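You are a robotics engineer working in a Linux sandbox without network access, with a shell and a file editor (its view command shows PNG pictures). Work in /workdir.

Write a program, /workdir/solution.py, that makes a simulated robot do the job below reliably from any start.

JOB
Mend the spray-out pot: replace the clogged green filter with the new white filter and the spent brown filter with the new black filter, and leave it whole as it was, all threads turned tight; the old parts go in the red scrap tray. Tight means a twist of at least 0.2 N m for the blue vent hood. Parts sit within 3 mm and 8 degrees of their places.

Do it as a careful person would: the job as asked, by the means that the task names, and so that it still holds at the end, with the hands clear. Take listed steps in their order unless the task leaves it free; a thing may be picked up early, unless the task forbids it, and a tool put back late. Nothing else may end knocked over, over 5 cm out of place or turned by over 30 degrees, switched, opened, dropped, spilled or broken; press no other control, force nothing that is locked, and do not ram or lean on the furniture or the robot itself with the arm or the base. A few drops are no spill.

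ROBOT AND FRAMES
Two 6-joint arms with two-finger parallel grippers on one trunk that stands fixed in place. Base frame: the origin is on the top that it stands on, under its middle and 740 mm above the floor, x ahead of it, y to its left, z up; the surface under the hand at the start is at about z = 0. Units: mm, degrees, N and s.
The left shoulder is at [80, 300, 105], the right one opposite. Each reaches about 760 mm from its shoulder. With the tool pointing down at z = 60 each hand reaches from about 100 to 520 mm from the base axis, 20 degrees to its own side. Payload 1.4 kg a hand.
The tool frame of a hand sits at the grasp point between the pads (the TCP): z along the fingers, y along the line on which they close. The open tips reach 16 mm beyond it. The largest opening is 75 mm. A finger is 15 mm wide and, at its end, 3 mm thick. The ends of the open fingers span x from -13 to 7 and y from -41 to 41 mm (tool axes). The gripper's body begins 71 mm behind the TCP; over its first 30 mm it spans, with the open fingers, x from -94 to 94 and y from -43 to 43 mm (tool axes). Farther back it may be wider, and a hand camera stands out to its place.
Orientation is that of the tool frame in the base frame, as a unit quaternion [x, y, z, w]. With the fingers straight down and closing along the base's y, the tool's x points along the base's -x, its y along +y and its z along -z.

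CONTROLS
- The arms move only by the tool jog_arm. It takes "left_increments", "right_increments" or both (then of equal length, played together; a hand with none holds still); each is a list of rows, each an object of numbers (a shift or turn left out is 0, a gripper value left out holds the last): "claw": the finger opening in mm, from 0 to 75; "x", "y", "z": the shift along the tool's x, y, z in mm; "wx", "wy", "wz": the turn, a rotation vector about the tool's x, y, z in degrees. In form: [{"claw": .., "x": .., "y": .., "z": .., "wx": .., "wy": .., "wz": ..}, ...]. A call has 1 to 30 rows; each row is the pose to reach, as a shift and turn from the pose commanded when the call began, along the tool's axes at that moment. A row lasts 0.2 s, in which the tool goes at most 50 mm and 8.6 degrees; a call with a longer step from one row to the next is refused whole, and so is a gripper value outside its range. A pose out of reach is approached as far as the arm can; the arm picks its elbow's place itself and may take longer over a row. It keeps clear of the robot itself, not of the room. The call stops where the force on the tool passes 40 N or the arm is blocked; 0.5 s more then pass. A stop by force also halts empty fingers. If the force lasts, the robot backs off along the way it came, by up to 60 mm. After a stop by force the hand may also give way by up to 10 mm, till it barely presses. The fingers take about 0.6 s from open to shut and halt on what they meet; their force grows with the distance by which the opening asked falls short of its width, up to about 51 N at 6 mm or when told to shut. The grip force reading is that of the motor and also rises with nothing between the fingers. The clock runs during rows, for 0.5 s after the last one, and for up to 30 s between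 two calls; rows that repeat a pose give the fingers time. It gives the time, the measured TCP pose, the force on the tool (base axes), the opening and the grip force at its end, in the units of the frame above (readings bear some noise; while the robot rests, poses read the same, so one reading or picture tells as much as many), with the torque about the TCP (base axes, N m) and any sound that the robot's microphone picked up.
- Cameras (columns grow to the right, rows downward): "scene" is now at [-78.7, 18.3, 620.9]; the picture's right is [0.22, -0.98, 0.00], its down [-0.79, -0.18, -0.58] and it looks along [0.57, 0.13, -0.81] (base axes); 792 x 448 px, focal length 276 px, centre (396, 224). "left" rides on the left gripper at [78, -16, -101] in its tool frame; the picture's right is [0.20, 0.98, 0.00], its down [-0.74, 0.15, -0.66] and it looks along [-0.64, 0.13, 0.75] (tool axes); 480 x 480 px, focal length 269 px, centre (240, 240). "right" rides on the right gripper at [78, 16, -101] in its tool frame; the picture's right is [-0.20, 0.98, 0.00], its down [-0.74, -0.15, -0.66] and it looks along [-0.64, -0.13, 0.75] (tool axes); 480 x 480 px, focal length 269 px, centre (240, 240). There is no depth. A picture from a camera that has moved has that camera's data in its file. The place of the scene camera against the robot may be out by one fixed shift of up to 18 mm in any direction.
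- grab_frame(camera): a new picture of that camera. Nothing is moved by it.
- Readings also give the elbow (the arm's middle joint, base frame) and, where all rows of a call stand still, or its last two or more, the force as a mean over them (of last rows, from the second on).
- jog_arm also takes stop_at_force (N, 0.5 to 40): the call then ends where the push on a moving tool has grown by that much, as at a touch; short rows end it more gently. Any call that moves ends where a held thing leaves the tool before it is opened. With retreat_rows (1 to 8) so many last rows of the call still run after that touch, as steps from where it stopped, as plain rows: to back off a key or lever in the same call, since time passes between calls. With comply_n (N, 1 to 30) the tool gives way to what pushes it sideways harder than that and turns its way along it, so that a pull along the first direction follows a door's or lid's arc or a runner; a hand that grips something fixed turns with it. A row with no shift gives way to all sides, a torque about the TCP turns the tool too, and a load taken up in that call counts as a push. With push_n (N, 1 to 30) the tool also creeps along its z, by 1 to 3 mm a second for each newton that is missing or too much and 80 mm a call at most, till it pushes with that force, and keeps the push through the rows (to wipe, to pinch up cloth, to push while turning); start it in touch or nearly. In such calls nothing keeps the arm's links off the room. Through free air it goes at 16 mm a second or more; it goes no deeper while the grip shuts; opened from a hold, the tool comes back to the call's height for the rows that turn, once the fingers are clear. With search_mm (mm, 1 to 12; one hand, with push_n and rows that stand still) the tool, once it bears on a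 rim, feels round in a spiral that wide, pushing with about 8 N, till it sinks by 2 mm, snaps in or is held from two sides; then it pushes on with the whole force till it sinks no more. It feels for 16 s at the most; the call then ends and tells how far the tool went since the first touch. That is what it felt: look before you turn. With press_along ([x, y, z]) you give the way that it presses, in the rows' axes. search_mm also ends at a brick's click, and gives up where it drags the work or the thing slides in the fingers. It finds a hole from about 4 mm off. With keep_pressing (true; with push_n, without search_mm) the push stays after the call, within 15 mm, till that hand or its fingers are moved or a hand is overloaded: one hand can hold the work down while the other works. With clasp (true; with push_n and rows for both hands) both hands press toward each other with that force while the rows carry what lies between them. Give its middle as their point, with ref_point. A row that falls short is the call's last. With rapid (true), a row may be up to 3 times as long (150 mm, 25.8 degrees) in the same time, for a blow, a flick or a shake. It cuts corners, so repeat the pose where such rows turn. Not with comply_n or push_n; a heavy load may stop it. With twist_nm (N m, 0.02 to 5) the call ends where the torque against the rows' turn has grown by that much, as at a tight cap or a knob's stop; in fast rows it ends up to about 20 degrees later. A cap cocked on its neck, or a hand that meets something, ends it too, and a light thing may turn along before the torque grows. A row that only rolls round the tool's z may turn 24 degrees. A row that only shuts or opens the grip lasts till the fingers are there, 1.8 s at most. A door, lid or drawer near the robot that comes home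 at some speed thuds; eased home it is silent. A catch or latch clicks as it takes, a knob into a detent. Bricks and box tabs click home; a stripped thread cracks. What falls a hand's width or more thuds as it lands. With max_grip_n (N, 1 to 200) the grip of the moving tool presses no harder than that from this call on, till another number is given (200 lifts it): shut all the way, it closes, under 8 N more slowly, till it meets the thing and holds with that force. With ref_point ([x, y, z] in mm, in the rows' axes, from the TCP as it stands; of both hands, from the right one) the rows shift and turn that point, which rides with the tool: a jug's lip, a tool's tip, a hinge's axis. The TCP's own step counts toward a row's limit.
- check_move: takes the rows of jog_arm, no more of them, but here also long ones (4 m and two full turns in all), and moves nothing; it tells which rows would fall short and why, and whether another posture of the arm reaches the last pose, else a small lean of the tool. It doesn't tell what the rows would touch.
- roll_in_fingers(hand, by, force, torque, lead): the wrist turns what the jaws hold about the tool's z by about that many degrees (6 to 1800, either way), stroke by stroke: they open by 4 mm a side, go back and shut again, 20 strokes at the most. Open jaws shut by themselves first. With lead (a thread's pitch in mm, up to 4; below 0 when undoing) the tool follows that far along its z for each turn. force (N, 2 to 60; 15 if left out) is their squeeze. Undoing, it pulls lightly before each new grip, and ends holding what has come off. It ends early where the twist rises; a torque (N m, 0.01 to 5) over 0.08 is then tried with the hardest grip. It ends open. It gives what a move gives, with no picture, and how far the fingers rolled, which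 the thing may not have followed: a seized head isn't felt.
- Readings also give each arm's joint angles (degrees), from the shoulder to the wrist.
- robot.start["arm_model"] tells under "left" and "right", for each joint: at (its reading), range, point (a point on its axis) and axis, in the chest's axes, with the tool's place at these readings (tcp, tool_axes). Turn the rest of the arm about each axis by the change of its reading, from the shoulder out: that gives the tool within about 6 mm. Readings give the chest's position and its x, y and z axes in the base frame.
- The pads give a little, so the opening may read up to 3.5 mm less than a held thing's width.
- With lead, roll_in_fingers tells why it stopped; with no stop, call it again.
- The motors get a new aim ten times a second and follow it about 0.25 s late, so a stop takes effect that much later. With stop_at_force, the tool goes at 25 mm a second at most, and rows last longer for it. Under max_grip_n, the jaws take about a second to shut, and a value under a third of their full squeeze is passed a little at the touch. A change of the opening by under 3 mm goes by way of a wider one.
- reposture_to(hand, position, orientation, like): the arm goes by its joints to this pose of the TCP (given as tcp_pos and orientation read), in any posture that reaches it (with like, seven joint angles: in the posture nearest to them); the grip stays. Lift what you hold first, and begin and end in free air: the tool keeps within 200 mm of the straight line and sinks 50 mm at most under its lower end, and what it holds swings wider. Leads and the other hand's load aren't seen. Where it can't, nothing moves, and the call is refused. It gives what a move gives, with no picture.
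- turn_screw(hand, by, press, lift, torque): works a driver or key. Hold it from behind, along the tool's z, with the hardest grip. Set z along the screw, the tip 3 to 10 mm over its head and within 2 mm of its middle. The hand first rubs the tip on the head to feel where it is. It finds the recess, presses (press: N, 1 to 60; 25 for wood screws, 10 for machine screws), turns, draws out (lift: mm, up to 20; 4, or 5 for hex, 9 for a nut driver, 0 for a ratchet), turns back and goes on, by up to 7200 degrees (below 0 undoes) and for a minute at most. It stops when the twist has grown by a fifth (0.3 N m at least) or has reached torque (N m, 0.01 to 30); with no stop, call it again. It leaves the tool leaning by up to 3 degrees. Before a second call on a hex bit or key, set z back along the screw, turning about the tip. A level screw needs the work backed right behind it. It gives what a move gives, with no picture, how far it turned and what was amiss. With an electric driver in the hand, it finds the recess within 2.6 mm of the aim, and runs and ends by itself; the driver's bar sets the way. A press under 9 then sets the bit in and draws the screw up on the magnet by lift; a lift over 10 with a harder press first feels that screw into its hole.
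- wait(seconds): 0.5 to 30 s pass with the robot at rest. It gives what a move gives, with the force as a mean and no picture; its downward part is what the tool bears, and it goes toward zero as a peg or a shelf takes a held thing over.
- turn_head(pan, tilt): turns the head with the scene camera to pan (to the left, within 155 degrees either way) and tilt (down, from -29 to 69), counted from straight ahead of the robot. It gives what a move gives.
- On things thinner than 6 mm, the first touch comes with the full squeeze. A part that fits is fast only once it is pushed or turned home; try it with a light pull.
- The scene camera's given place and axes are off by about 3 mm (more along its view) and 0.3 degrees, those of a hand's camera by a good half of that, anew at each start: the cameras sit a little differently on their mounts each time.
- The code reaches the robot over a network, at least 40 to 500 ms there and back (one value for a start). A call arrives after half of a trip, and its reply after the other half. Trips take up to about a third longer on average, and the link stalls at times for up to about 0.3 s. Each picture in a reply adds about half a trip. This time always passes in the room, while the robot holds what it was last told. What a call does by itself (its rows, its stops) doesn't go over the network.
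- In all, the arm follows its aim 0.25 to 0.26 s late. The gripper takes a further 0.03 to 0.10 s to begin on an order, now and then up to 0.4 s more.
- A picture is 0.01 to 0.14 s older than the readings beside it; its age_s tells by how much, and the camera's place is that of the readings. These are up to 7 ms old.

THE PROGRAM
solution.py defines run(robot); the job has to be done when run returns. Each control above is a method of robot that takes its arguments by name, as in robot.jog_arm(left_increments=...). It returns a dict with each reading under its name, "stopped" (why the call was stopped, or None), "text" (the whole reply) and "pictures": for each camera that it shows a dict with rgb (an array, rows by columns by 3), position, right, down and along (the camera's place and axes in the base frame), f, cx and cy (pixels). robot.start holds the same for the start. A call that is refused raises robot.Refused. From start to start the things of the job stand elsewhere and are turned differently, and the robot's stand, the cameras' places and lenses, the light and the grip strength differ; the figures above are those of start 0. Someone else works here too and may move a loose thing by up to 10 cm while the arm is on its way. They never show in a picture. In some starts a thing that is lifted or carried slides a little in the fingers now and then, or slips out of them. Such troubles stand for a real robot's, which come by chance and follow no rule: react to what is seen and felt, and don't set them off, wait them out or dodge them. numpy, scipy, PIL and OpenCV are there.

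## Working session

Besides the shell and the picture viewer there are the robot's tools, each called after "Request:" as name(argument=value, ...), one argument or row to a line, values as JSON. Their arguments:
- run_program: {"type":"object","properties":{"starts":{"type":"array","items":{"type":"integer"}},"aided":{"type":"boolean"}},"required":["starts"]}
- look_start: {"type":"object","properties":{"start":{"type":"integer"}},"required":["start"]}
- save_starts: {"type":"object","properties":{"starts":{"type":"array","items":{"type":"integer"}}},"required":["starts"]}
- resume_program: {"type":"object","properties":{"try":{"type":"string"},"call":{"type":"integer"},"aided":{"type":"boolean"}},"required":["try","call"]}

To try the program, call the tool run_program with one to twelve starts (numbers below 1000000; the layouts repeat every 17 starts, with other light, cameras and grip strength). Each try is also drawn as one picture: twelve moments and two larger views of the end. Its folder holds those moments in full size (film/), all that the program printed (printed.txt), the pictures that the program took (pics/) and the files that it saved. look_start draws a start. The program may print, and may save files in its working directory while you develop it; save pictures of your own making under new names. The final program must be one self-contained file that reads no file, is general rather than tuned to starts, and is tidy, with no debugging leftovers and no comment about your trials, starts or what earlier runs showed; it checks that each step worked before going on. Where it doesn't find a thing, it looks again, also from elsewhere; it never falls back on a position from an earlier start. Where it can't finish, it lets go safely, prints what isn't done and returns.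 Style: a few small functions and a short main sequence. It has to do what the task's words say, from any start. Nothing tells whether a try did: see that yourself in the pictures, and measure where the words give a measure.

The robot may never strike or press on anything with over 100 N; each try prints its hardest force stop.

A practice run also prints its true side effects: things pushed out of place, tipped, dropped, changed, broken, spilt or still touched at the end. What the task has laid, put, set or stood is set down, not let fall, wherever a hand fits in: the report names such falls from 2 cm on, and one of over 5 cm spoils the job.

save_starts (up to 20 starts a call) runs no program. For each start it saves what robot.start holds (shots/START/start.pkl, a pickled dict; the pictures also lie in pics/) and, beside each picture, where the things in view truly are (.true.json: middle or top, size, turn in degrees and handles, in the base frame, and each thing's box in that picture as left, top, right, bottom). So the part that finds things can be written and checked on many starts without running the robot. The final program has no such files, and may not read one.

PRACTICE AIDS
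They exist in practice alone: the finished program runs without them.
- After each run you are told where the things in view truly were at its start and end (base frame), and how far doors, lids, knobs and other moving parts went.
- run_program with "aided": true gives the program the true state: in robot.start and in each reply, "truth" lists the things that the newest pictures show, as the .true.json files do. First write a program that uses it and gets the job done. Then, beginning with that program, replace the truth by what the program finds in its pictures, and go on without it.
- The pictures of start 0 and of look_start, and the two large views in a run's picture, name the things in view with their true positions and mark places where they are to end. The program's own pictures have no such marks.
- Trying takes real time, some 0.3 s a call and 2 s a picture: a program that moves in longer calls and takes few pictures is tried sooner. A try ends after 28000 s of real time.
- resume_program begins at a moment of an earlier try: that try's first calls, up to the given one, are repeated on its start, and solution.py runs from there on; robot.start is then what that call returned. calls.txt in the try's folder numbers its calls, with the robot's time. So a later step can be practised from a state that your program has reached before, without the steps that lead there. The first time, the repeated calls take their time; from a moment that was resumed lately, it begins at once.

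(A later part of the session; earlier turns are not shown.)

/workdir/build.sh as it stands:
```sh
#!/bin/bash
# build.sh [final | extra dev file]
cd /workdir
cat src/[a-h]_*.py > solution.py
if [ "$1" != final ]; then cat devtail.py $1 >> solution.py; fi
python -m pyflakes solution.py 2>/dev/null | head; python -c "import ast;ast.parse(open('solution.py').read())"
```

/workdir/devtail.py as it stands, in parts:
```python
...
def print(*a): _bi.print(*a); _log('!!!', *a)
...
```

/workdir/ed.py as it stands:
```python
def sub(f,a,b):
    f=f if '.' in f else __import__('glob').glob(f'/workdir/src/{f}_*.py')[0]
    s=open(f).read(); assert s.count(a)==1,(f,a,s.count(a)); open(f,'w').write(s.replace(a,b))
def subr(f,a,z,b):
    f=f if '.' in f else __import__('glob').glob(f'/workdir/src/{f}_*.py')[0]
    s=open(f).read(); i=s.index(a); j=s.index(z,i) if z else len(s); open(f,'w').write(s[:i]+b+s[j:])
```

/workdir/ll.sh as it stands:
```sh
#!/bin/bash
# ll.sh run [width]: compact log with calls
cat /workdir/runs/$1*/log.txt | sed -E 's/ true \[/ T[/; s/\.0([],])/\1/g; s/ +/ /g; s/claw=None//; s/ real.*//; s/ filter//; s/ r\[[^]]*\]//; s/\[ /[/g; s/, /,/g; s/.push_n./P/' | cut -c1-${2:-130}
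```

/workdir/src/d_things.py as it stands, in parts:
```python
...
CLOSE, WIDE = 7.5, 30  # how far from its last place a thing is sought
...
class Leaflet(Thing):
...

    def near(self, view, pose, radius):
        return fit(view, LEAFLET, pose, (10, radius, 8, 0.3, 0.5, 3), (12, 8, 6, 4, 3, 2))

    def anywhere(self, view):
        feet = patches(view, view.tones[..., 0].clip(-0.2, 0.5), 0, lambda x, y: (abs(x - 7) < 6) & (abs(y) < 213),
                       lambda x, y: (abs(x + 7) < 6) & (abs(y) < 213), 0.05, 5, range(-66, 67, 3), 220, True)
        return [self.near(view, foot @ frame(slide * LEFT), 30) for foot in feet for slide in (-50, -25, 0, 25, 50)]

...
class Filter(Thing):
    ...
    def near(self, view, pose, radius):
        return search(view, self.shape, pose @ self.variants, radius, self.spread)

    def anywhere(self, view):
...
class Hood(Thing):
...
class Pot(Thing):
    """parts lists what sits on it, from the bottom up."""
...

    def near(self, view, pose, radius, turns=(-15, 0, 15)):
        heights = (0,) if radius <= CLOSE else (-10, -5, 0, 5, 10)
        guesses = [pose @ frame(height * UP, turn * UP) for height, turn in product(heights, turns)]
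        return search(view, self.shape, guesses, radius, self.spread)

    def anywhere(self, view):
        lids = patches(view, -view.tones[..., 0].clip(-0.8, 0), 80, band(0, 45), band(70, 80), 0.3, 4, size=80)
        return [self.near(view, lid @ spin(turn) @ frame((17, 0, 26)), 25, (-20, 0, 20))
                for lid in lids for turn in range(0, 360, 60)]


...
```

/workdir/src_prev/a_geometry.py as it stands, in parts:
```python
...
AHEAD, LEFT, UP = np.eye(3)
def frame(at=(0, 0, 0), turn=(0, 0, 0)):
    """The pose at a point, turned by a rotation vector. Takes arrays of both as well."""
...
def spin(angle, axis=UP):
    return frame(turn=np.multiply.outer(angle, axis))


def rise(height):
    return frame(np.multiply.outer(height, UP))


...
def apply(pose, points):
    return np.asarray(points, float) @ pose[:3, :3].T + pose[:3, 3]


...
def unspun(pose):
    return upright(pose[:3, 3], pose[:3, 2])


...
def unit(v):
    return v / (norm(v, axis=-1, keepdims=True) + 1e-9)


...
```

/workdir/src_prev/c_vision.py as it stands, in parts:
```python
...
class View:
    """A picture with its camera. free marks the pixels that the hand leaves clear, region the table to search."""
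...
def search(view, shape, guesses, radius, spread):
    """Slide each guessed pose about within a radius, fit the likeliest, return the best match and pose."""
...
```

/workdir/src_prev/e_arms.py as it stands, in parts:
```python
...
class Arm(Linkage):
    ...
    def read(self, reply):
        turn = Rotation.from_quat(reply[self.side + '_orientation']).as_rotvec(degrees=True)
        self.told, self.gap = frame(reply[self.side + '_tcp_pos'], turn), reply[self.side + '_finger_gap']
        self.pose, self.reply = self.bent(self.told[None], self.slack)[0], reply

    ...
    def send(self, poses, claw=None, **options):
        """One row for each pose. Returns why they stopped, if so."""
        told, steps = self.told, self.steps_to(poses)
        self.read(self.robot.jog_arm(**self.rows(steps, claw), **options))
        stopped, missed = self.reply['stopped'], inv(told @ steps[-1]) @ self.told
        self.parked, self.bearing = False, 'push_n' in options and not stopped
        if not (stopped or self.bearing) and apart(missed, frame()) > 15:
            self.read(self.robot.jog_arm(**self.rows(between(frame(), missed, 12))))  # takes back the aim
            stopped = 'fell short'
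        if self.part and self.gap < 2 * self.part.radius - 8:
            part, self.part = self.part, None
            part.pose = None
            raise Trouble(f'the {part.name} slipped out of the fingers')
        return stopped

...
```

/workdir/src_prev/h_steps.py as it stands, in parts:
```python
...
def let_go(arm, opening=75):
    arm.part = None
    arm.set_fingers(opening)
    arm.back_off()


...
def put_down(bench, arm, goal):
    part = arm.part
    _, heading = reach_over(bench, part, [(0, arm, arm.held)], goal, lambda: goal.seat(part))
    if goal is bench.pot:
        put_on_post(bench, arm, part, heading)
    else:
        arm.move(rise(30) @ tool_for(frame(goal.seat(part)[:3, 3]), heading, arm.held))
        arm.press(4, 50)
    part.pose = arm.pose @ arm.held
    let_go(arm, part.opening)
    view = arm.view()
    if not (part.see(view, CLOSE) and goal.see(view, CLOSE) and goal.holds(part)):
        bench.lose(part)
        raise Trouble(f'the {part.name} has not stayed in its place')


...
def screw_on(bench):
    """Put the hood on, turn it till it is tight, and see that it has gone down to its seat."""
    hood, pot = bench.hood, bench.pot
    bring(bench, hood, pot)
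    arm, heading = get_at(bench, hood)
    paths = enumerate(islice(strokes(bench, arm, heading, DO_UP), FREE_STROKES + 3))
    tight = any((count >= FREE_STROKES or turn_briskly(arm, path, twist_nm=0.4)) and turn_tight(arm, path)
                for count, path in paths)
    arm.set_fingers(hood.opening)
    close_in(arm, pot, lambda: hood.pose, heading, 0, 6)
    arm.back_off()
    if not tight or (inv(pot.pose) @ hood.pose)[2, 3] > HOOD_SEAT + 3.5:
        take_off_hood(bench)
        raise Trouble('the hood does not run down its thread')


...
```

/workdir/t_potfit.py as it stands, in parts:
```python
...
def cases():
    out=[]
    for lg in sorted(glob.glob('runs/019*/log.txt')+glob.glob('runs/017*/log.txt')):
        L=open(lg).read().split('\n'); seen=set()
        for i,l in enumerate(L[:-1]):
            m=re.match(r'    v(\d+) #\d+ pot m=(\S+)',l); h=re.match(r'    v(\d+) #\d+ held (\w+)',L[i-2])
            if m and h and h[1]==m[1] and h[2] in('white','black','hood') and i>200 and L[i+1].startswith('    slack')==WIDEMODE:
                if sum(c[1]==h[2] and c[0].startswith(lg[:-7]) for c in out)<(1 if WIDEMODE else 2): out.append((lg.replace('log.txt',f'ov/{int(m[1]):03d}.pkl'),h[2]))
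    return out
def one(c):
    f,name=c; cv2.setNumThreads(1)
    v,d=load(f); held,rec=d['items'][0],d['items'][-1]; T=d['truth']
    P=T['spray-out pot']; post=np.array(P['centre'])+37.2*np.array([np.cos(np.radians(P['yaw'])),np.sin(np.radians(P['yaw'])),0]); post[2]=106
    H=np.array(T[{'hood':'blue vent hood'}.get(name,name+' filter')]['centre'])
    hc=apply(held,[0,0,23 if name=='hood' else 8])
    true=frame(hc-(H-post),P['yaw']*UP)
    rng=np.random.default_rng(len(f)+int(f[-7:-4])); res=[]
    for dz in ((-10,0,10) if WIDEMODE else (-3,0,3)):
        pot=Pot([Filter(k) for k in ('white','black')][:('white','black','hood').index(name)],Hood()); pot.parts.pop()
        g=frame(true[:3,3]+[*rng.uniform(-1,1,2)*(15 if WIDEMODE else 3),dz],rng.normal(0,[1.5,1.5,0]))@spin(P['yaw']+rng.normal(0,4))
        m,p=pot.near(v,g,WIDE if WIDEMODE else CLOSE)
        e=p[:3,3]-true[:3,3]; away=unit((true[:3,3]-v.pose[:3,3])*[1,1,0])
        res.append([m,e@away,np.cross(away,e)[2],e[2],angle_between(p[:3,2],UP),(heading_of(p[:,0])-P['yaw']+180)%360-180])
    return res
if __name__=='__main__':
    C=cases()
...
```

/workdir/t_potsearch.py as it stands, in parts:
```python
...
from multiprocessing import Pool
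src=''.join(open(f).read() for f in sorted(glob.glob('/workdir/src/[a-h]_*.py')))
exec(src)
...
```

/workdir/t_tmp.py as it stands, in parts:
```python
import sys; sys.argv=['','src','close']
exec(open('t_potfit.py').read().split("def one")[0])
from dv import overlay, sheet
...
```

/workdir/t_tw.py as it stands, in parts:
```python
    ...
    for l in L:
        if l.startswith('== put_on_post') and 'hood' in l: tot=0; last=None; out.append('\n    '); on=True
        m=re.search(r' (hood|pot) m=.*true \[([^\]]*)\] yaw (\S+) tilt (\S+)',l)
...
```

View /workdir/pics/z.png

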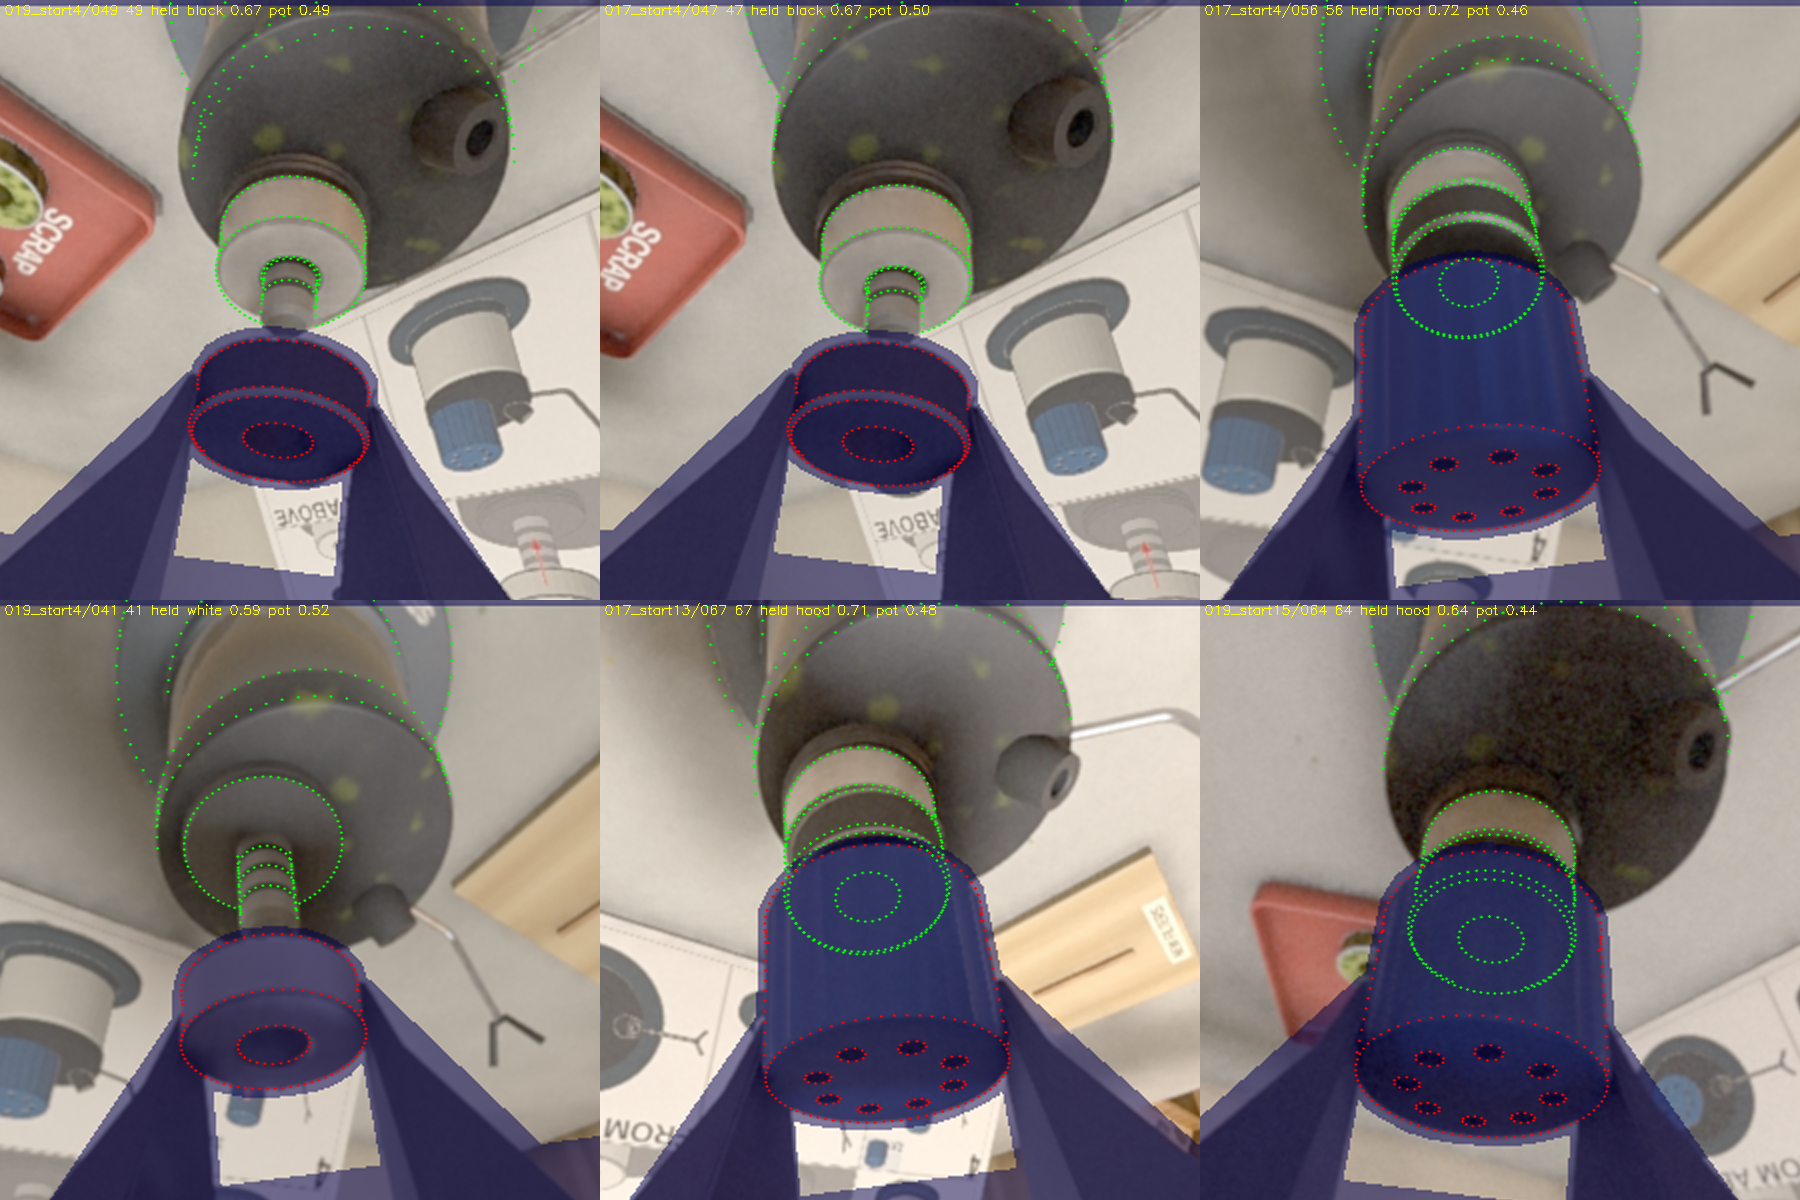

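```bash
cd /workdir; cat > /tmp/e4.py <<'EOF'
import sys; sys.path.insert(0,'/workdir')
from ed import *
sub('t_potfit.py', "e=p[:3,3]-true[:3,3];", "e=(H-post)-apply(inv(unspun(p)),hc);")
subr('d', "    def near(self, view, pose, radius, turns=(-15, 0, 15)):", "    def anywhere(self, view):\n        lids", '''    def near(self, view, pose, radius):
        changes = product((-10, -5, 0, 5, 10), (-15, 0, 15)) if radius > CLOSE else [(-3, 0), (0, 0), (3, 0)]
        guesses = [pose @ frame(height * UP, turn * UP) for height, turn in changes]
        return search(view, self.shape, guesses, radius, self.spread)

''')
sub('d', '''        return [self.near(view, lid @ spin(turn) @ frame((17, 0, 26)), 25, (-20, 0, 20))
                for lid in lids for turn in range(0, 360, 60)]''', '''        rough = [search(view, self.shape, lid @ spin(turn + np.array([-20, 0, 20])) @ frame((17, 0, 26)), 25, self.spread)
                 for lid in lids for turn in range(0, 360, 60)]
        return [self.near(view, pose, 15) for _, pose in sorted(rough, key=lambda entry: -entry[0])[:2] if pose is not None]''')
EOF
python /tmp/e4.py; export OMP_NUM_THREADS=1 OPENBLAS_NUM_THREADS=1; python t_potfit.py src_prev close; python t_potfit.py src close 5;  time python t_potfit.py src wide 8
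```

```text
white 63 m p5/50 [0.45, 0.54] mean [ 0.5 -0.4 -0.4] std [1.5 0.5 1.3] tilt 0.7 head 2.5 bad 0.0
black 108 m p5/50 [0.42, 0.51] mean [ 0.7 -0.1  0.4] std [2.2 1.1 1.8] tilt 1.0 head 5.6 bad 0.08
hood 108 m p5/50 [0.45, 0.52] mean [ 1.3 -0.1  0.2] std [2.7 1.1 1.6] tilt 0.9 head 5.2 bad 0.14
within-case std [0.7 0.5 0.6]
white 63 m p5/50 [0.44, 0.53] mean [ 0.6 -0.4 -0.4] std [1.5 0.6 1.2] tilt 0.7 head 2.2 bad 0.0
black 108 m p5/50 [0.43, 0.55] mean [-0.6 -0.1  0.9] std [1.3 0.7 0.9] tilt 1.6 head 3.0 bad 0.01
hood 108 m p5/50 [0.46, 0.53] mean [ 0.4 -0.  -0.1] std [1.9 0.8 1.8] tilt 1.1 head 3.4 bad 0.07
within-case std [0.5 0.2 0.5]
017_start7/058 hood 0.41 10 0 1 2 11 | 0.50 1 0 -1 0 -3 | 0.50 0 0 -1 0 -3
019_start4/060 hood 0.50 -0 -0 -2 2 -3 | 0.50 -1 -0 -1 2 -3 | 0.41 7 1 9 2 2
017_start13/067 hood 0.47 -4 0 4 2 -2 | 0.48 -4 0 5 2 -3 | 0.48 -5 0 5 2 -3
019_start4/049 black 0.49 1 1 -0 6 -4 | 0.49 -4 0 2 2 -8 | 0.47 -4 -1 2 3 -7
019_start9/058 hood 0.51 0 -0 -0 1 1 | 0.61 1 -1 0 0 3 | 0.48 -4 -1 4 1 -1
white 9 m p5/50 [0.48, 0.53] mean [ 1.7 -0.9 -2. ] std [0.6 0.6 0.9] tilt 0.8 head 2.2 bad 0.0
black 54 m p5/50 [0.48, 0.53] mean [-0.6 -0.5  1.8] std [1.2 1.3 0.9] tilt 1.6 head 5.5 bad 0.02
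hood 54 m p5/50 [0.47, 0.58] mean [ 0.4  0.1 -0.2] std [1.3 0.9 1.3] tilt 0.9 head 3.6 bad 0.06
within-case std [0.4 0.2 0.4]
019_start15/055 black 0.47 -2 -2 2 3 -4 | 0.46 3 -1 3 1 -8 | 0.47 2 -6 2 3 -3
019_start15/062 hood 0.51 0 -0 1 1 -3 | 0.52 0 -0 0 1 -2 | 0.54 -3 0 4 2 -9
017_start13/065 hood 0.47 -2 3 4 2 -2 | 0.55 2 1 -1 0 4 | 0.47 -3 2 4 2 -3
017_start4/046 black 0.56 -3 -4 3 1 9 | 0.56 -2 -1 3 2 -5 | 0.55 -3 -4 3 1 16
019_start9/048 black 0.52 -3 0 2 3 -1 | 0.51 -2 0 1 3 -1 | 0.53 -4 0 2 3 -2
019_start14/047 black 0.53 -1 -2 3 1 11 | 0.52 -1 -2 3 1 11 | 0.53 -1 -2 3 1 9
017_start6/063 white 0.53 2 -0 -3 0 2 | 0.53 2 -0 -3 0 2 | 0.54 2 -0 -3 0 2
019_start4/058 hood 0.46 -2 -1 -1 2 -4 | 0.46 -2 -1 -1 2 -5 | 0.46 -3 -1 1 1 -8
real	2m17.133s
user	3m24.233s
sys	1m2.631s
```

```bash
cd /workdir; cat > t_potchain.py <<'EOF'
import sys,glob,pickle,re,time
import numpy as np
from multiprocessing import Pool
exec(''.join(open(f).read() for f in sorted(glob.glob(f'/workdir/src/[a-h]_*.py'))))
np.set_printoptions(precision=1,suppress=True)
def load(f):
    d=pickle.load(open(f,'rb')); v=View(d['pic'],d['shift']); v.free=np.unpackbits(d['free'])[:v.free.size].reshape(v.free.shape); return v,d
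def cases():
    out=[]
    for lg in sorted(glob.glob('runs/019*/log.txt')+glob.glob('runs/017*/log.txt')):
        L=open(lg).read().split('\n')
        for i,l in enumerate(L):
            if l.startswith('== put_on_post'):
                name=l.split("'")[1].split()[0]; vs=[int(re.match(r'    v(\d+)',L[i-2])[1])]
                for k in L[i+1:]:
                    if "'push_n'" in k or k.startswith('!!!'): break
                    m=re.match(r'    v(\d+) #\d+ pot m=',k)
                    if m: vs.append(int(m[1]))
                if lg.count('017_start6') and any(c[0]==lg[:-7] and c[1]==name for c in out): continue
                out.append((lg[:-7],name,vs))
    return out
OPTS=[((6,6,6,3,3,10),(-3,0,3)),((6,6,6,3,3,10),(0,)),((3,3,1.5,1,1,4),(0,)),((3,3,0.7,0.5,0.5,2),(0,)),((1.5,1.5,0.5,0.3,0.3,1.5),(0,))]
def err(p,d,name,v):
    T=d['truth']; P=T['spray-out pot']; post=np.array(P['centre'])+37.2*np.array([np.cos(np.radians(P['yaw'])),np.sin(np.radians(P['yaw'])),0]); post[2]=106
    H=np.array(T[{'hood':'blue vent hood'}.get(name,name+' filter')]['centre']); hc=apply(d['items'][0],[0,0,23 if name=='hood' else 8])
    e=(H-post)-apply(inv(unspun(p)),hc); away=unit((p[:3,3]-v.pose[:3,3])*[1,1,0]); return [e@away,np.cross(away,e)[2],e[2]]
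def one(c):
    run,name,vs=c; cv2.setNumThreads(1)
    V=[load(f'{run}ov/{k:03d}.pkl') for k in vs]
    pot=Pot([Filter(k) for k in ('white','black')][:('white','black','hood').index(name)],Hood()); pot.parts.pop()
    v,d=V[0]; m,p0=pot.near(v,frame((4,-3,2))@d['items'][-1],WIDE); res=[[m]+err(p0,d,name,v)]
    # carry over the recalibration, approximately
    p0=V[1][1]['shift']@inv(d['shift'])@p0
    for spread,hs in OPTS:
        p=p0
        for v,d in V[1:]: m,p=search(v,pot.shape,p@rise(hs),CLOSE,spread)
        res.append([m]+err(p,d,name,v))
    return res
if __name__=='__main__':
    C=cases()
    with Pool() as P: R=np.array(P.map(one,C))
    for j,o in enumerate(['wide']+OPTS):
        print(o)
        for name in ('white','black','hood'):
            A=R[[c[1]==name for c in C],j]
            print('   ',name,len(A),'m min',A[:,0].min().round(2),'mean',A[:,1:].mean(0),'std',A[:,1:].std(0),'max',abs(A[:,1:]).max(0))
EOF
export OMP_NUM_THREADS=1 OPENBLAS_NUM_THREADS=1; time python t_potchain.py
```

```text
wide
    white 18 m min 0.46 mean [ 1.2 -0.4 -0.9] std [1.2 0.6 1. ] max [3.4 1.7 2.9]
    black 18 m min 0.47 mean [-1.1 -0.3  1.8] std [1.3 1.3 0.9] max [4.4 3.5 2.9]
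    hood 19 m min 0.5 mean [ 0.5  0.1 -0.1] std [1.5 0.8 1.8] max [3.4 1.5 4.9]
((6, 6, 6, 3, 3, 10), (-3, 0, 3))
    white 18 m min 0.47 mean [ 0.5 -0.2 -0.4] std [1.2 0.5 1.1] max [2.3 1.1 2.3]
    black 18 m min 0.44 mean [-0.8  0.   1.2] std [1.1 0.5 0.9] max [2.8 1.3 2.4]
    hood 19 m min 0.46 mean [ 0.1 -0.3 -0.3] std [1.8 0.6 1.7] max [4.6 1.  4.5]
((6, 6, 6, 3, 3, 10), (0,))
    white 18 m min 0.47 mean [ 0.5 -0.2 -0.4] std [1.1 0.5 1.1] max [2.3 1.1 2.3]
    black 18 m min 0.39 mean [-0.9  0.   1.2] std [1.  0.6 0.8] max [2.8 1.3 2.4]
    hood 19 m min 0.42 mean [ 0.1 -0.2 -0.2] std [1.3 0.6 1.5] max [3.1 1.1 3.6]
((3, 3, 1.5, 1, 1, 4), (0,))
    white 18 m min 0.45 mean [ 0.7 -0.1 -0.5] std [0.9 0.5 1. ] max [2.1 1.  2.4]
    black 18 m min 0.44 mean [-0.8  0.1  1.2] std [0.8 0.6 0.8] max [2.5 1.3 2.6]
    hood 19 m min 0.44 mean [ 0.3 -0.1 -0.5] std [1.4 0.6 1.7] max [3.5 1.3 4.2]
((3, 3, 0.7, 0.5, 0.5, 2), (0,))
    white 18 m min 0.39 mean [ 1.  -0.2 -0.8] std [0.9 0.5 1.1] max [2.3 1.1 2.6]
    black 18 m min 0.37 mean [-0.9  0.   1.5] std [0.7 0.7 0.7] max [2.2 1.5 2.7]
    hood 19 m min 0.41 mean [ 0.4  0.  -0.5] std [1.5 0.6 1.8] max [3.1 1.4 4.5]
((1.5, 1.5, 0.5, 0.3, 0.3, 1.5), (0,))
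    white 18 m min 0.37 mean [ 1.1 -0.2 -0.9] std [0.9 0.5 1.2] max [2.4 1.2 3. ]
    black 18 m min 0.35 mean [-1.   0.   1.6] std [0.8 0.8 0.8] max [2.6 1.6 3.4]
    hood 19 m min 0.39 mean [ 0.4  0.  -0.5] std [1.5 0.7 1.8] max [3.  1.4 4.5]
real	1m20.952s
user	2m18.814s
sys	0m17.696s
```

```bash
cd /workdir; cat > /tmp/e5.py <<'EOF'
import sys; sys.path.insert(0,'/workdir')
from ed import *
sub('d', "if radius > CLOSE else [(-3, 0), (0, 0), (3, 0)]", "if radius > CLOSE else [(0, 0)]")
sub('h', "    let_go(arm, part.opening)\n", "    let_go(arm, 2 * part.radius + 10)\n")
sub('h', "FREE_STROKES + 3))", "FREE_STROKES + 6))")
EOF
python /tmp/e5.py; ./ll.sh 014_start2 150 | grep -B14 -A14 "slipped" | head -60; grep -h "held .* at" runs/019*/log.txt runs/017*/log.txt | sed -E 's/.*held (\w+).* at \[(.*)\] lean.*/\1 \2/' | awk '{d=sqrt($2*$2+$3*$3+$4*$4); if(d>4.5) print $0}' | head -20
```

```text
== bring ['green','scrap tray'] #106
== pick_up ['green','scrap tray'] #106
 arm ('left',20)
 #107 t231 l n8 claw=64 p[92.9 106.5 209. ] e[1.8 -2. 2. ] F[-1,-0.6,1.6] T[0,0.01,0.1] g64.2 
 v32 #108 pot m=0.49 [93.2 97.4 123.1] t[-7.6 -0.8] h-157 T[141,150,71] yaw -157.0 tilt 0
 heading -96 rel -16
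 #109 t234 l n4  p[91.5 109.4 161.8] e[-1.5 3.8 -0.3] F[-0.8,-0.4,1.9] T[0.03,0,0.08] g64.2 
 v33 #110 pot m=0.56 [92.1 102.3 122.3] t[-8. -0.9] h-155 T[141,150,71] yaw -157.0 tilt 0
 #111 t235 l n2  p[92. 107.5 142.4] e[-0.1 -0.5 1. ] F[-0.4,-0.6,1.6] T[0.05,-0.01,0] g64.2 
 v34 #112 pot m=0.57 [91.5 104.7 122.4] t[-7.7 -0.8] h-156 T[141,150,71] yaw -157.0 tilt 0
 #113 t237 l n1  p[91.4 109.6 141.6] e[-0.1 -0.8 0. ] F[-0.7,-1.8,2.5] T[0,-0.02,0.02] g64.2 
 v35 #114 pot m=0.54 [91.7 103.6 122.4] t[-7.6 -0.8] h-152 T[141,150,71] yaw -157.0 tilt 0
 #115 t240 l n2 claw=0 {'max_grip_n': 15} p[91.2 109.9 141. ] e[-0.2 0.3 -0.6] F[0.4,-0.2,-1.1] T[0.01,-0.03,-0.01] g42.2 
 held green at [-0. 0. -0.] lean 20.0 side 0.0
!!! the green slipped out of the fingers
== free_hands [] #116
 #117 t244 l n2 claw=75 p[92.4 109.9 194.6] e[0.2 0.1 0. ] F[-0.2,-0.4,-0.4] T[-0.01,-0.01,0] g74.4 
 #118 t246 l n4  p[92.1 108.8 225. ] e[-0.3 -1.1 0. ] F[-0.8,1.3,-2.7] T[-0.05,0.02,0.01] g74.4 
 #119 t250 l n17  p[278. 301.9 199.8] e[-2. 1.9 -0.2] F[-2.4,0,-1.6] T[-0.02,0.03,0.03] g74.4 
== bring ['green','scrap tray'] #119
 v36 #120 NO green m=0.18 None T[107,135,114] yaw -166.0 tilt 0
 v37 #121 NO green m=0.18 None T[107,135,114] yaw -166.0 tilt 0
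 #122 t256 l n5  p[260.9 392.5 201.4] e[1.5 -0.5 1.4] F[2,1,2.1] T[0.02,-0.03,-0.11] g74.4 
 v38 #123 NO green m=0.17 None T[107,135,114] yaw -166.0 tilt 0
 v39 #124 NO green m=0.18 None T[107,135,114] yaw -166.0 tilt 0
 #125 t262 l n9  p[261.1 206.6 198.5] e[1.7 -0.4 -1.5] F[0.9,-1.2,1.3] T[-0.03,-0.04,0.04] g74.4 
 v40 #126 NO green m=0.15 None T[107,135,114] yaw -166.0 tilt 0
 v41 #127 NO green m=0.17 None T[107,135,114] yaw -166.0 tilt 0
 #128 t268 l n6  p[167.2 110.4 200.3] e[-2.8 1. 0.3] F[0.7,-1.3,2.3] T[-0.04,0.03,0.01] g74.4 
white -3.7  0.7  3.3
white -3.4  0.7  3. 
green  4.3 -0.  -1.7
white  5.3 -0.9 -0.6
white  4.1 -0.9 -4.2
white  3.6 -0.6 -3.9
```

```bash
cd /workdir; ./build.sh
```

```text
(no output)
```

Request:
run_program(
  starts=[100,101,102,104,105,107,109,113,115,2018,50003,777013],
  aided=true,
)

```text
start 100: the program ran to its end; ended at 642 s after 306 calls; force stops 1, the hardest at 40 N; side effects: none; picture: runs/020_start100/film.png
truly, at the start (base frame, mm): spray-out pot middle [212.0, -39.0, 71.0], turned -109.0 degrees; white filter middle [219.0, 109.0, 8.0], turned 73.0 degrees; black filter middle [382.0, 216.0, 8.0], turned -149.0 degrees; blue vent hood middle [200.0, -74.0, 121.0], turned -109.0 degrees; scrap tray top [243.0, -289.0, 4.0], turned -65.0 degrees; filter board middle [249.0, 262.0, 7.0], turned -95.0 degrees; red scrap tray middle [243.0, -289.0, 11.0], turned -65.0 degrees; red bead middle [318.0, -458.0, 7.0], turned -89.0 degrees; spray-out pot leaflet middle [527.0, -48.0, 133.0], turned -90.0 degrees
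truly, at the end (base frame, mm): spray-out pot middle [212.0, -30.0, 71.0], turned -125.0 degrees; blue vent hood middle [190.0, -61.0, 121.0], turned 46.0 degrees; clogged green filter middle [228.0, -254.0, 12.0], turned 176.0 degrees; spent brown filter middle [262.0, -326.0, 12.0], turned 175.0 degrees; scrap tray top [243.0, -289.0, 4.0], turned -65.0 degrees; red scrap tray middle [243.0, -289.0, 11.0], turned -65.0 degrees; filter board middle [249.0, 262.0, 7.0], turned -95.0 degrees; red bead middle [318.0, -458.0, 7.0], turned -89.0 degrees; spray-out pot leaflet middle [527.0, -48.0, 133.0], turned -90.0 degrees; brass key peg middle [-42.0, -118.0, 11.0], turned -89.0 degrees
the white filter is not where it was
The pot is mended.

start 101: the program ran to its end; ended at 591 s after 425 calls; force stops 0; side effects: none; picture: runs/020_start101/film.png
truly, at the start (base frame, mm): spray-out pot middle [248.0, -90.0, 71.0], turned -68.0 degrees; white filter middle [168.0, 70.0, 17.0], turned 128.0 degrees; black filter middle [127.0, 208.0, 13.0], turned -162.0 degrees; blue vent hood middle [262.0, -125.0, 121.0], turned -68.0 degrees; scrap tray top [413.0, -321.0, 4.0], turned -81.0 degrees; red scrap tray middle [413.0, -321.0, 11.0], turned -81.0 degrees; red bead middle [619.0, -382.0, 7.0], turned -44.0 degrees; spray-out pot leaflet middle [439.0, 76.0, 133.0], turned -39.0 degrees; filter board middle [103.0, 110.0, 7.0], turned -48.0 degrees
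truly, at the end (base frame, mm): spray-out pot middle [248.0, -90.0, 71.0], turned -68.0 degrees; white filter middle [263.0, -124.0, 114.0], turned 98.0 degrees; black filter middle [262.0, -124.0, 130.0], turned 73.0 degrees; blue vent hood middle [262.0, -124.0, 121.0], turned 45.0 degrees; clogged green filter middle [406.0, -284.0, 12.0], turned -155.0 degrees; spent brown filter middle [423.0, -355.0, 12.0], turned -149.0 degrees; scrap tray top [413.0, -321.0, 4.0], turned -81.0 degrees; red scrap tray middle [413.0, -321.0, 11.0], turned -81.0 degrees; brass key peg middle [124.0, -396.0, 11.0], turned -44.0 degrees; spray-out pot leaflet middle [452.0, 72.0, 133.0], turned -40.0 degrees; filter board middle [103.0, 110.0, 7.0], turned -48.0 degrees; red bead middle [619.0, -382.0, 7.0], turned -44.0 degrees
the brown filter slipped out of the fingers
there is no room for a hand with the black filter
The pot is mended.

start 102: the program ran to its end; ended at 557 s after 300 calls; force stops 0; side effects: none; picture: runs/020_start102/film.png
truly, at the start (base frame, mm): spray-out pot middle [298.0, 1.0, 71.0], turned -112.0 degrees; white filter middle [339.0, 387.0, 8.0], turned -113.0 degrees; black filter middle [302.0, 286.0, 15.0], turned -75.0 degrees; blue vent hood middle [283.0, -34.0, 121.0], turned -112.0 degrees; scrap tray top [307.0, -239.0, 4.0], turned -105.0 degrees; red scrap tray middle [307.0, -239.0, 11.0], turned -105.0 degrees; red bead middle [318.0, -458.0, 7.0], turned -89.0 degrees; filter board middle [224.0, 218.0, 7.0], turned -97.0 degrees; spray-out pot leaflet middle [545.0, -26.0, 133.0], turned -86.0 degrees
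truly, at the end (base frame, mm): spray-out pot middle [298.0, 1.0, 71.0], turned -112.0 degrees; white filter middle [284.0, -34.0, 114.0], turned 175.0 degrees; black filter middle [283.0, -34.0, 130.0], turned -125.0 degrees; blue vent hood middle [284.0, -34.0, 121.0], turned 1.0 degrees; clogged green filter middle [305.0, -276.0, 12.0], turned -125.0 degrees; spent brown filter middle [325.0, -211.0, 12.0], turned -128.0 degrees; scrap tray top [310.0, -243.0, 4.0], turned -104.0 degrees; red scrap tray middle [310.0, -243.0, 11.0], turned -104.0 degrees; filter board middle [224.0, 218.0, 7.0], turned -97.0 degrees; red bead middle [318.0, -458.0, 7.0], turned -89.0 degrees; spray-out pot leaflet middle [545.0, -26.0, 133.0], turned -86.0 degrees; brass key peg middle [-42.0, -118.0, 11.0], turned -89.0 degrees
The pot is mended.

start 104: the program ran to its end; ended at 202 s after 161 calls; force stops 0; side effects: none; picture: runs/020_start104/film.png
truly, at the start (base frame, mm): spray-out pot middle [146.0, 151.0, 71.0], turned -165.0 degrees; white filter middle [372.0, 370.0, 8.0], turned 135.0 degrees; black filter middle [259.0, 294.0, 17.0], turned 165.0 degrees; blue vent hood middle [110.0, 141.0, 121.0], turned -165.0 degrees; scrap tray top [169.0, -66.0, 4.0], turned -58.0 degrees; red bead middle [268.0, -308.0, 7.0], turned -89.0 degrees; filter board middle [204.0, 353.0, 7.0], turned -87.0 degrees; spray-out pot leaflet middle [476.0, 54.0, 133.0], turned -100.0 degrees; red scrap tray middle [169.0, -66.0, 11.0], turned -58.0 degrees
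truly, at the end (base frame, mm): spray-out pot middle [146.0, 151.0, 71.0], turned -165.0 degrees; white filter middle [372.0, 370.0, 8.0], turned 135.0 degrees; black filter middle [259.0, 294.0, 17.0], turned 165.0 degrees; blue vent hood middle [110.0, 141.0, 121.0], turned -165.0 degrees; scrap tray top [169.0, -66.0, 4.0], turned -58.0 degrees; red bead middle [268.0, -308.0, 7.0], turned -89.0 degrees; filter board middle [204.0, 353.0, 7.0], turned -87.0 degrees; red scrap tray middle [169.0, -66.0, 11.0], turned -58.0 degrees; spray-out pot leaflet middle [476.0, 54.0, 133.0], turned -100.0 degrees
no hand can get at the pot
no hand can get at the pot
no hand can get at the pot
no hand can get at the pot
no hand can get at the pot
no hand can get at the pot
Not done: take the hood off, scrap the brown filter, scrap the green filter, fit the white filter, fit the black filter, screw the hood on tight

start 105: the program ran to its end; ended at 623 s after 301 calls; force stops 0; side effects: none; picture: runs/020_start105/film.png
truly, at the start (base frame, mm): spray-out pot middle [192.0, -27.0, 71.0], turned -117.0 degrees; white filter middle [302.0, 336.0, 15.0], turned 109.0 degrees; black filter middle [337.0, 82.0, 8.0], turned 98.0 degrees; blue vent hood middle [175.0, -61.0, 121.0], turned -117.0 degrees; scrap tray top [236.0, -279.0, 4.0], turned -119.0 degrees; filter board middle [343.0, 243.0, 7.0], turned -110.0 degrees; red scrap tray middle [236.0, -279.0, 11.0], turned -119.0 degrees; red bead middle [318.0, -458.0, 7.0], turned -89.0 degrees; spray-out pot leaflet middle [540.0, -119.0, 133.0], turned -88.0 degrees
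truly, at the end (base frame, mm): spray-out pot middle [193.0, -26.0, 71.0], turned -114.0 degrees; blue vent hood middle [178.0, -60.0, 121.0], turned 1.0 degrees; clogged green filter middle [217.0, -316.0, 12.0], turned -131.0 degrees; spent brown filter middle [257.0, -244.0, 12.0], turned -143.0 degrees; scrap tray top [236.0, -279.0, 4.0], turned -119.0 degrees; red scrap tray middle [236.0, -279.0, 11.0], turned -119.0 degrees; filter board middle [343.0, 243.0, 7.0], turned -110.0 degrees; red bead middle [318.0, -458.0, 7.0], turned -89.0 degrees; spray-out pot leaflet middle [540.0, -119.0, 133.0], turned -88.0 degrees; brass key peg middle [-42.0, -118.0, 11.0], turned -89.0 degrees
The pot is mended.

start 107: the program ran to its end; ended at 565 s after 305 calls; force stops 0; side effects: none; picture: runs/020_start107/film.png
truly, at the start (base frame, mm): spray-out pot middle [368.0, -50.0, 71.0], turned -86.0 degrees; white filter middle [180.0, 22.0, 8.0], turned 131.0 degrees; black filter middle [382.0, 321.0, 8.0], turned 94.0 degrees; blue vent hood middle [371.0, -87.0, 121.0], turned -86.0 degrees; scrap tray top [249.0, -275.0, 4.0], turned -84.0 degrees; red scrap tray middle [249.0, -275.0, 11.0], turned -84.0 degrees; filter board middle [215.0, 265.0, 7.0], turned -78.0 degrees; red bead middle [318.0, -458.0, 7.0], turned -89.0 degrees; spray-out pot leaflet middle [574.0, 14.0, 133.0], turned -88.0 degrees
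truly, at the end (base frame, mm): spray-out pot middle [370.0, -48.0, 71.0], turned -88.0 degrees; white filter middle [372.0, -86.0, 114.0], turned 92.0 degrees; black filter middle [372.0, -86.0, 130.0], turned 22.0 degrees; blue vent hood middle [372.0, -85.0, 121.0], turned 16.0 degrees; clogged green filter middle [247.0, -237.0, 12.0], turned -73.0 degrees; spent brown filter middle [254.0, -316.0, 12.0], turned -153.0 degrees; scrap tray top [249.0, -275.0, 4.0], turned -84.0 degrees; red scrap tray middle [249.0, -275.0, 11.0], turned -84.0 degrees; filter board middle [215.0, 265.0, 7.0], turned -78.0 degrees; red bead middle [318.0, -458.0, 7.0], turned -89.0 degrees; brass key peg middle [-42.0, -118.0, 11.0], turned -89.0 degrees; spray-out pot leaflet middle [574.0, 14.0, 133.0], turned -88.0 degrees
The pot is mended.

start 109: the program ran to its end; ended at 509 s after 299 calls; force stops 0; side effects: none; picture: runs/020_start109/film.png
truly, at the start (base frame, mm): spray-out pot middle [241.0, 29.0, 71.0], turned -87.0 degrees; white filter middle [274.0, 327.0, 14.0], turned -180.0 degrees; black filter middle [375.0, 272.0, 8.0], turned -38.0 degrees; blue vent hood middle [243.0, -8.0, 121.0], turned -87.0 degrees; scrap tray top [277.0, -256.0, 4.0], turned -101.0 degrees; red scrap tray middle [277.0, -256.0, 11.0], turned -101.0 degrees; filter board middle [241.0, 226.0, 7.0], turned -84.0 degrees; red bead middle [318.0, -458.0, 7.0], turned -89.0 degrees; spray-out pot leaflet middle [562.0, 36.0, 133.0], turned -92.0 degrees
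truly, at the end (base frame, mm): spray-out pot middle [242.0, 29.0, 71.0], turned -87.0 degrees; white filter middle [243.0, -8.0, 114.0], turned 110.0 degrees; black filter middle [244.0, -7.0, 130.0], turned -89.0 degrees; blue vent hood middle [244.0, -8.0, 121.0], turned 36.0 degrees; clogged green filter middle [269.0, -294.0, 12.0], turned -114.0 degrees; spent brown filter middle [287.0, -221.0, 12.0], turned -113.0 degrees; scrap tray top [277.0, -256.0, 4.0], turned -101.0 degrees; red scrap tray middle [277.0, -256.0, 11.0], turned -101.0 degrees; filter board middle [241.0, 226.0, 7.0], turned -84.0 degrees; red bead middle [318.0, -458.0, 7.0], turned -89.0 degrees; spray-out pot leaflet middle [562.0, 36.0, 133.0], turned -92.0 degrees; brass key peg middle [-42.0, -118.0, 11.0], turned -89.0 degrees
The pot is mended.

start 113: the program ran to its end; ended at 550 s after 359 calls; force stops 0; side effects: none; picture: runs/020_start113/film.png
truly, at the start (base frame, mm): spray-out pot middle [190.0, -16.0, 71.0], turned -143.0 degrees; white filter middle [354.0, 174.0, 8.0], turned -3.0 degrees; black filter middle [164.0, 228.0, 17.0], turned 156.0 degrees; blue vent hood middle [160.0, -39.0, 121.0], turned -143.0 degrees; scrap tray top [226.0, -259.0, 4.0], turned -78.0 degrees; spray-out pot leaflet middle [498.0, -149.0, 133.0], turned -95.0 degrees; red scrap tray middle [226.0, -259.0, 11.0], turned -78.0 degrees; filter board middle [214.0, 195.0, 7.0], turned -93.0 degrees; red bead middle [268.0, -508.0, 7.0], turned -89.0 degrees
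truly, at the end (base frame, mm): spray-out pot middle [190.0, -16.0, 71.0], turned -143.0 degrees; blue vent hood middle [160.0, -39.0, 121.0], turned -3.0 degrees; clogged green filter middle [213.0, -224.0, 12.0], turned -140.0 degrees; spent brown filter middle [232.0, -300.0, 12.0], turned 112.0 degrees; scrap tray top [225.0, -262.0, 4.0], turned -79.0 degrees; red scrap tray middle [225.0, -262.0, 11.0], turned -79.0 degrees; filter board middle [214.0, 195.0, 7.0], turned -93.0 degrees; red bead middle [268.0, -508.0, 7.0], turned -89.0 degrees; spray-out pot leaflet middle [498.0, -149.0, 133.0], turned -95.0 degrees
there is no room for a hand with the black filter
The pot is mended.

start 115: the program ran to its end; ended at 595 s after 322 calls; force stops 0; side effects: none; picture: runs/020_start115/film.png
truly, at the start (base frame, mm): spray-out pot middle [201.0, -30.0, 71.0], turned -37.0 degrees; white filter middle [403.0, 388.0, 8.0], turned 49.0 degrees; black filter middle [153.0, 256.0, 8.0], turned -154.0 degrees; blue vent hood middle [231.0, -53.0, 121.0], turned -37.0 degrees; scrap tray top [280.0, -252.0, 4.0], turned -98.0 degrees; filter board middle [267.0, 227.0, 7.0], turned -97.0 degrees; red scrap tray middle [280.0, -252.0, 11.0], turned -98.0 degrees; red bead middle [318.0, -458.0, 7.0], turned -89.0 degrees; spray-out pot leaflet middle [508.0, 93.0, 133.0], turned -80.0 degrees
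truly, at the end (base frame, mm): spray-out pot middle [202.0, -30.0, 71.0], turned -37.0 degrees; blue vent hood middle [231.0, -53.0, 121.0], turned 97.0 degrees; clogged green filter middle [275.0, -293.0, 12.0], turned -59.0 degrees; spent brown filter middle [285.0, -216.0, 12.0], turned -62.0 degrees; scrap tray top [280.0, -252.0, 4.0], turned -98.0 degrees; red scrap tray middle [280.0, -252.0, 11.0], turned -98.0 degrees; filter board middle [265.0, 228.0, 7.0], turned -97.0 degrees; red bead middle [318.0, -458.0, 7.0], turned -89.0 degrees; spray-out pot leaflet middle [508.0, 93.0, 133.0], turned -80.0 degrees; brass key peg middle [-42.0, -118.0, 11.0], turned -89.0 degrees
there is no room for a hand with the black filter
The pot is mended.

start 2018: the program ran to its end; ended at 546 s after 269 calls; force stops 0; side effects: none; picture: runs/020_start2018/film.png
truly, at the start (base frame, mm): spray-out pot middle [204.0, -68.0, 71.0], turned -55.0 degrees; white filter middle [308.0, 275.0, 17.0], turned -164.0 degrees; black filter middle [121.0, 116.0, 8.0], turned 126.0 degrees; blue vent hood middle [225.0, -99.0, 121.0], turned -55.0 degrees; scrap tray top [266.0, -290.0, 4.0], turned -99.0 degrees; red scrap tray middle [266.0, -290.0, 11.0], turned -99.0 degrees; filter board middle [310.0, 193.0, 7.0], turned -84.0 degrees; spray-out pot leaflet middle [509.0, -86.0, 133.0], turned -94.0 degrees
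truly, at the end (base frame, mm): spray-out pot middle [204.0, -68.0, 71.0], turned -55.0 degrees; white filter middle [308.0, 275.0, 17.0], turned -164.0 degrees; black filter middle [121.0, 116.0, 8.0], turned 126.0 degrees; blue vent hood middle [347.0, 24.0, 23.0], turned -137.0 degrees; clogged green filter middle [226.0, -99.0, 114.0], turned -55.0 degrees; spent brown filter middle [277.0, -257.0, 12.0], turned -70.0 degrees; scrap tray top [266.0, -290.0, 4.0], turned -99.0 degrees; red scrap tray middle [266.0, -290.0, 11.0], turned -99.0 degrees; filter board middle [310.0, 193.0, 7.0], turned -84.0 degrees; red bead middle [318.0, -508.0, 7.0], turned -89.0 degrees; spray-out pot leaflet middle [509.0, -86.0, 133.0], turned -94.0 degrees; brass key peg middle [-42.0, -168.0, 11.0], turned -89.0 degrees
the hood is still on its thread
the pot is not where it was
the pot is not where it was
the pot is not where it was
the pot is not where it was
the pot is not where it was
the pot is not where it was
Not done: scrap the green filter, fit the white filter, fit the black filter, screw the hood on tight

start 50003: the program ran to its end; ended at 590 s after 301 calls; force stops 0; side effects: none; picture: runs/020_start50003/film.png
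truly, at the start (base frame, mm): spray-out pot middle [202.0, -85.0, 71.0], turned -80.0 degrees; white filter middle [199.0, 104.0, 13.0], turned -82.0 degrees; black filter middle [340.0, 14.0, 8.0], turned 60.0 degrees; blue vent hood middle [208.0, -122.0, 121.0], turned -80.0 degrees; scrap tray top [266.0, -305.0, 4.0], turned -60.0 degrees; red scrap tray middle [266.0, -305.0, 11.0], turned -60.0 degrees; filter board middle [233.0, 200.0, 7.0], turned -102.0 degrees; spray-out pot leaflet middle [521.0, -38.0, 133.0], turned -86.0 degrees
truly, at the end (base frame, mm): spray-out pot middle [202.0, -86.0, 71.0], turned -81.0 degrees; blue vent hood middle [208.0, -122.0, 121.0], turned 43.0 degrees; clogged green filter middle [248.0, -278.0, 12.0], turned -154.0 degrees; spent brown filter middle [288.0, -341.0, 12.0], turned -150.0 degrees; scrap tray top [266.0, -309.0, 4.0], turned -59.0 degrees; red scrap tray middle [266.0, -309.0, 11.0], turned -59.0 degrees; filter board middle [233.0, 200.0, 7.0], turned -102.0 degrees; red bead middle [268.0, -508.0, 7.0], turned -89.0 degrees; spray-out pot leaflet middle [521.0, -38.0, 133.0], turned -86.0 degrees; brass key peg middle [-92.0, -168.0, 11.0], turned -89.0 degrees
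The pot is mended.

start 777013: the program ran to its end; ended at 577 s after 367 calls; force stops 0; side effects: none; picture: runs/020_start777013/film.png
truly, at the start (base frame, mm): spray-out pot middle [190.0, -16.0, 71.0], turned -143.0 degrees; white filter middle [354.0, 174.0, 8.0], turned -3.0 degrees; black filter middle [164.0, 228.0, 17.0], turned 156.0 degrees; blue vent hood middle [160.0, -39.0, 121.0], turned -143.0 degrees; scrap tray top [226.0, -259.0, 4.0], turned -78.0 degrees; spray-out pot leaflet middle [498.0, -149.0, 133.0], turned -95.0 degrees; red scrap tray middle [226.0, -259.0, 11.0], turned -78.0 degrees; filter board middle [214.0, 195.0, 7.0], turned -93.0 degrees
truly, at the end (base frame, mm): spray-out pot middle [190.0, -16.0, 71.0], turned -143.0 degrees; blue vent hood middle [160.0, -39.0, 121.0], turned 4.0 degrees; clogged green filter middle [218.0, -222.0, 12.0], turned -139.0 degrees; spent brown filter middle [235.0, -298.0, 12.0], turned 126.0 degrees; scrap tray top [226.0, -259.0, 4.0], turned -78.0 degrees; red scrap tray middle [226.0, -259.0, 11.0], turned -78.0 degrees; filter board middle [214.0, 195.0, 7.0], turned -93.0 degrees; red bead middle [268.0, -508.0, 7.0], turned -89.0 degrees; spray-out pot leaflet middle [498.0, -149.0, 133.0], turned -95.0 degrees; brass key peg middle [-92.0, -168.0, 11.0], turned -89.0 degrees
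the white filter is not where it was
there is no room for a hand with the black filter
The pot is mended.
```

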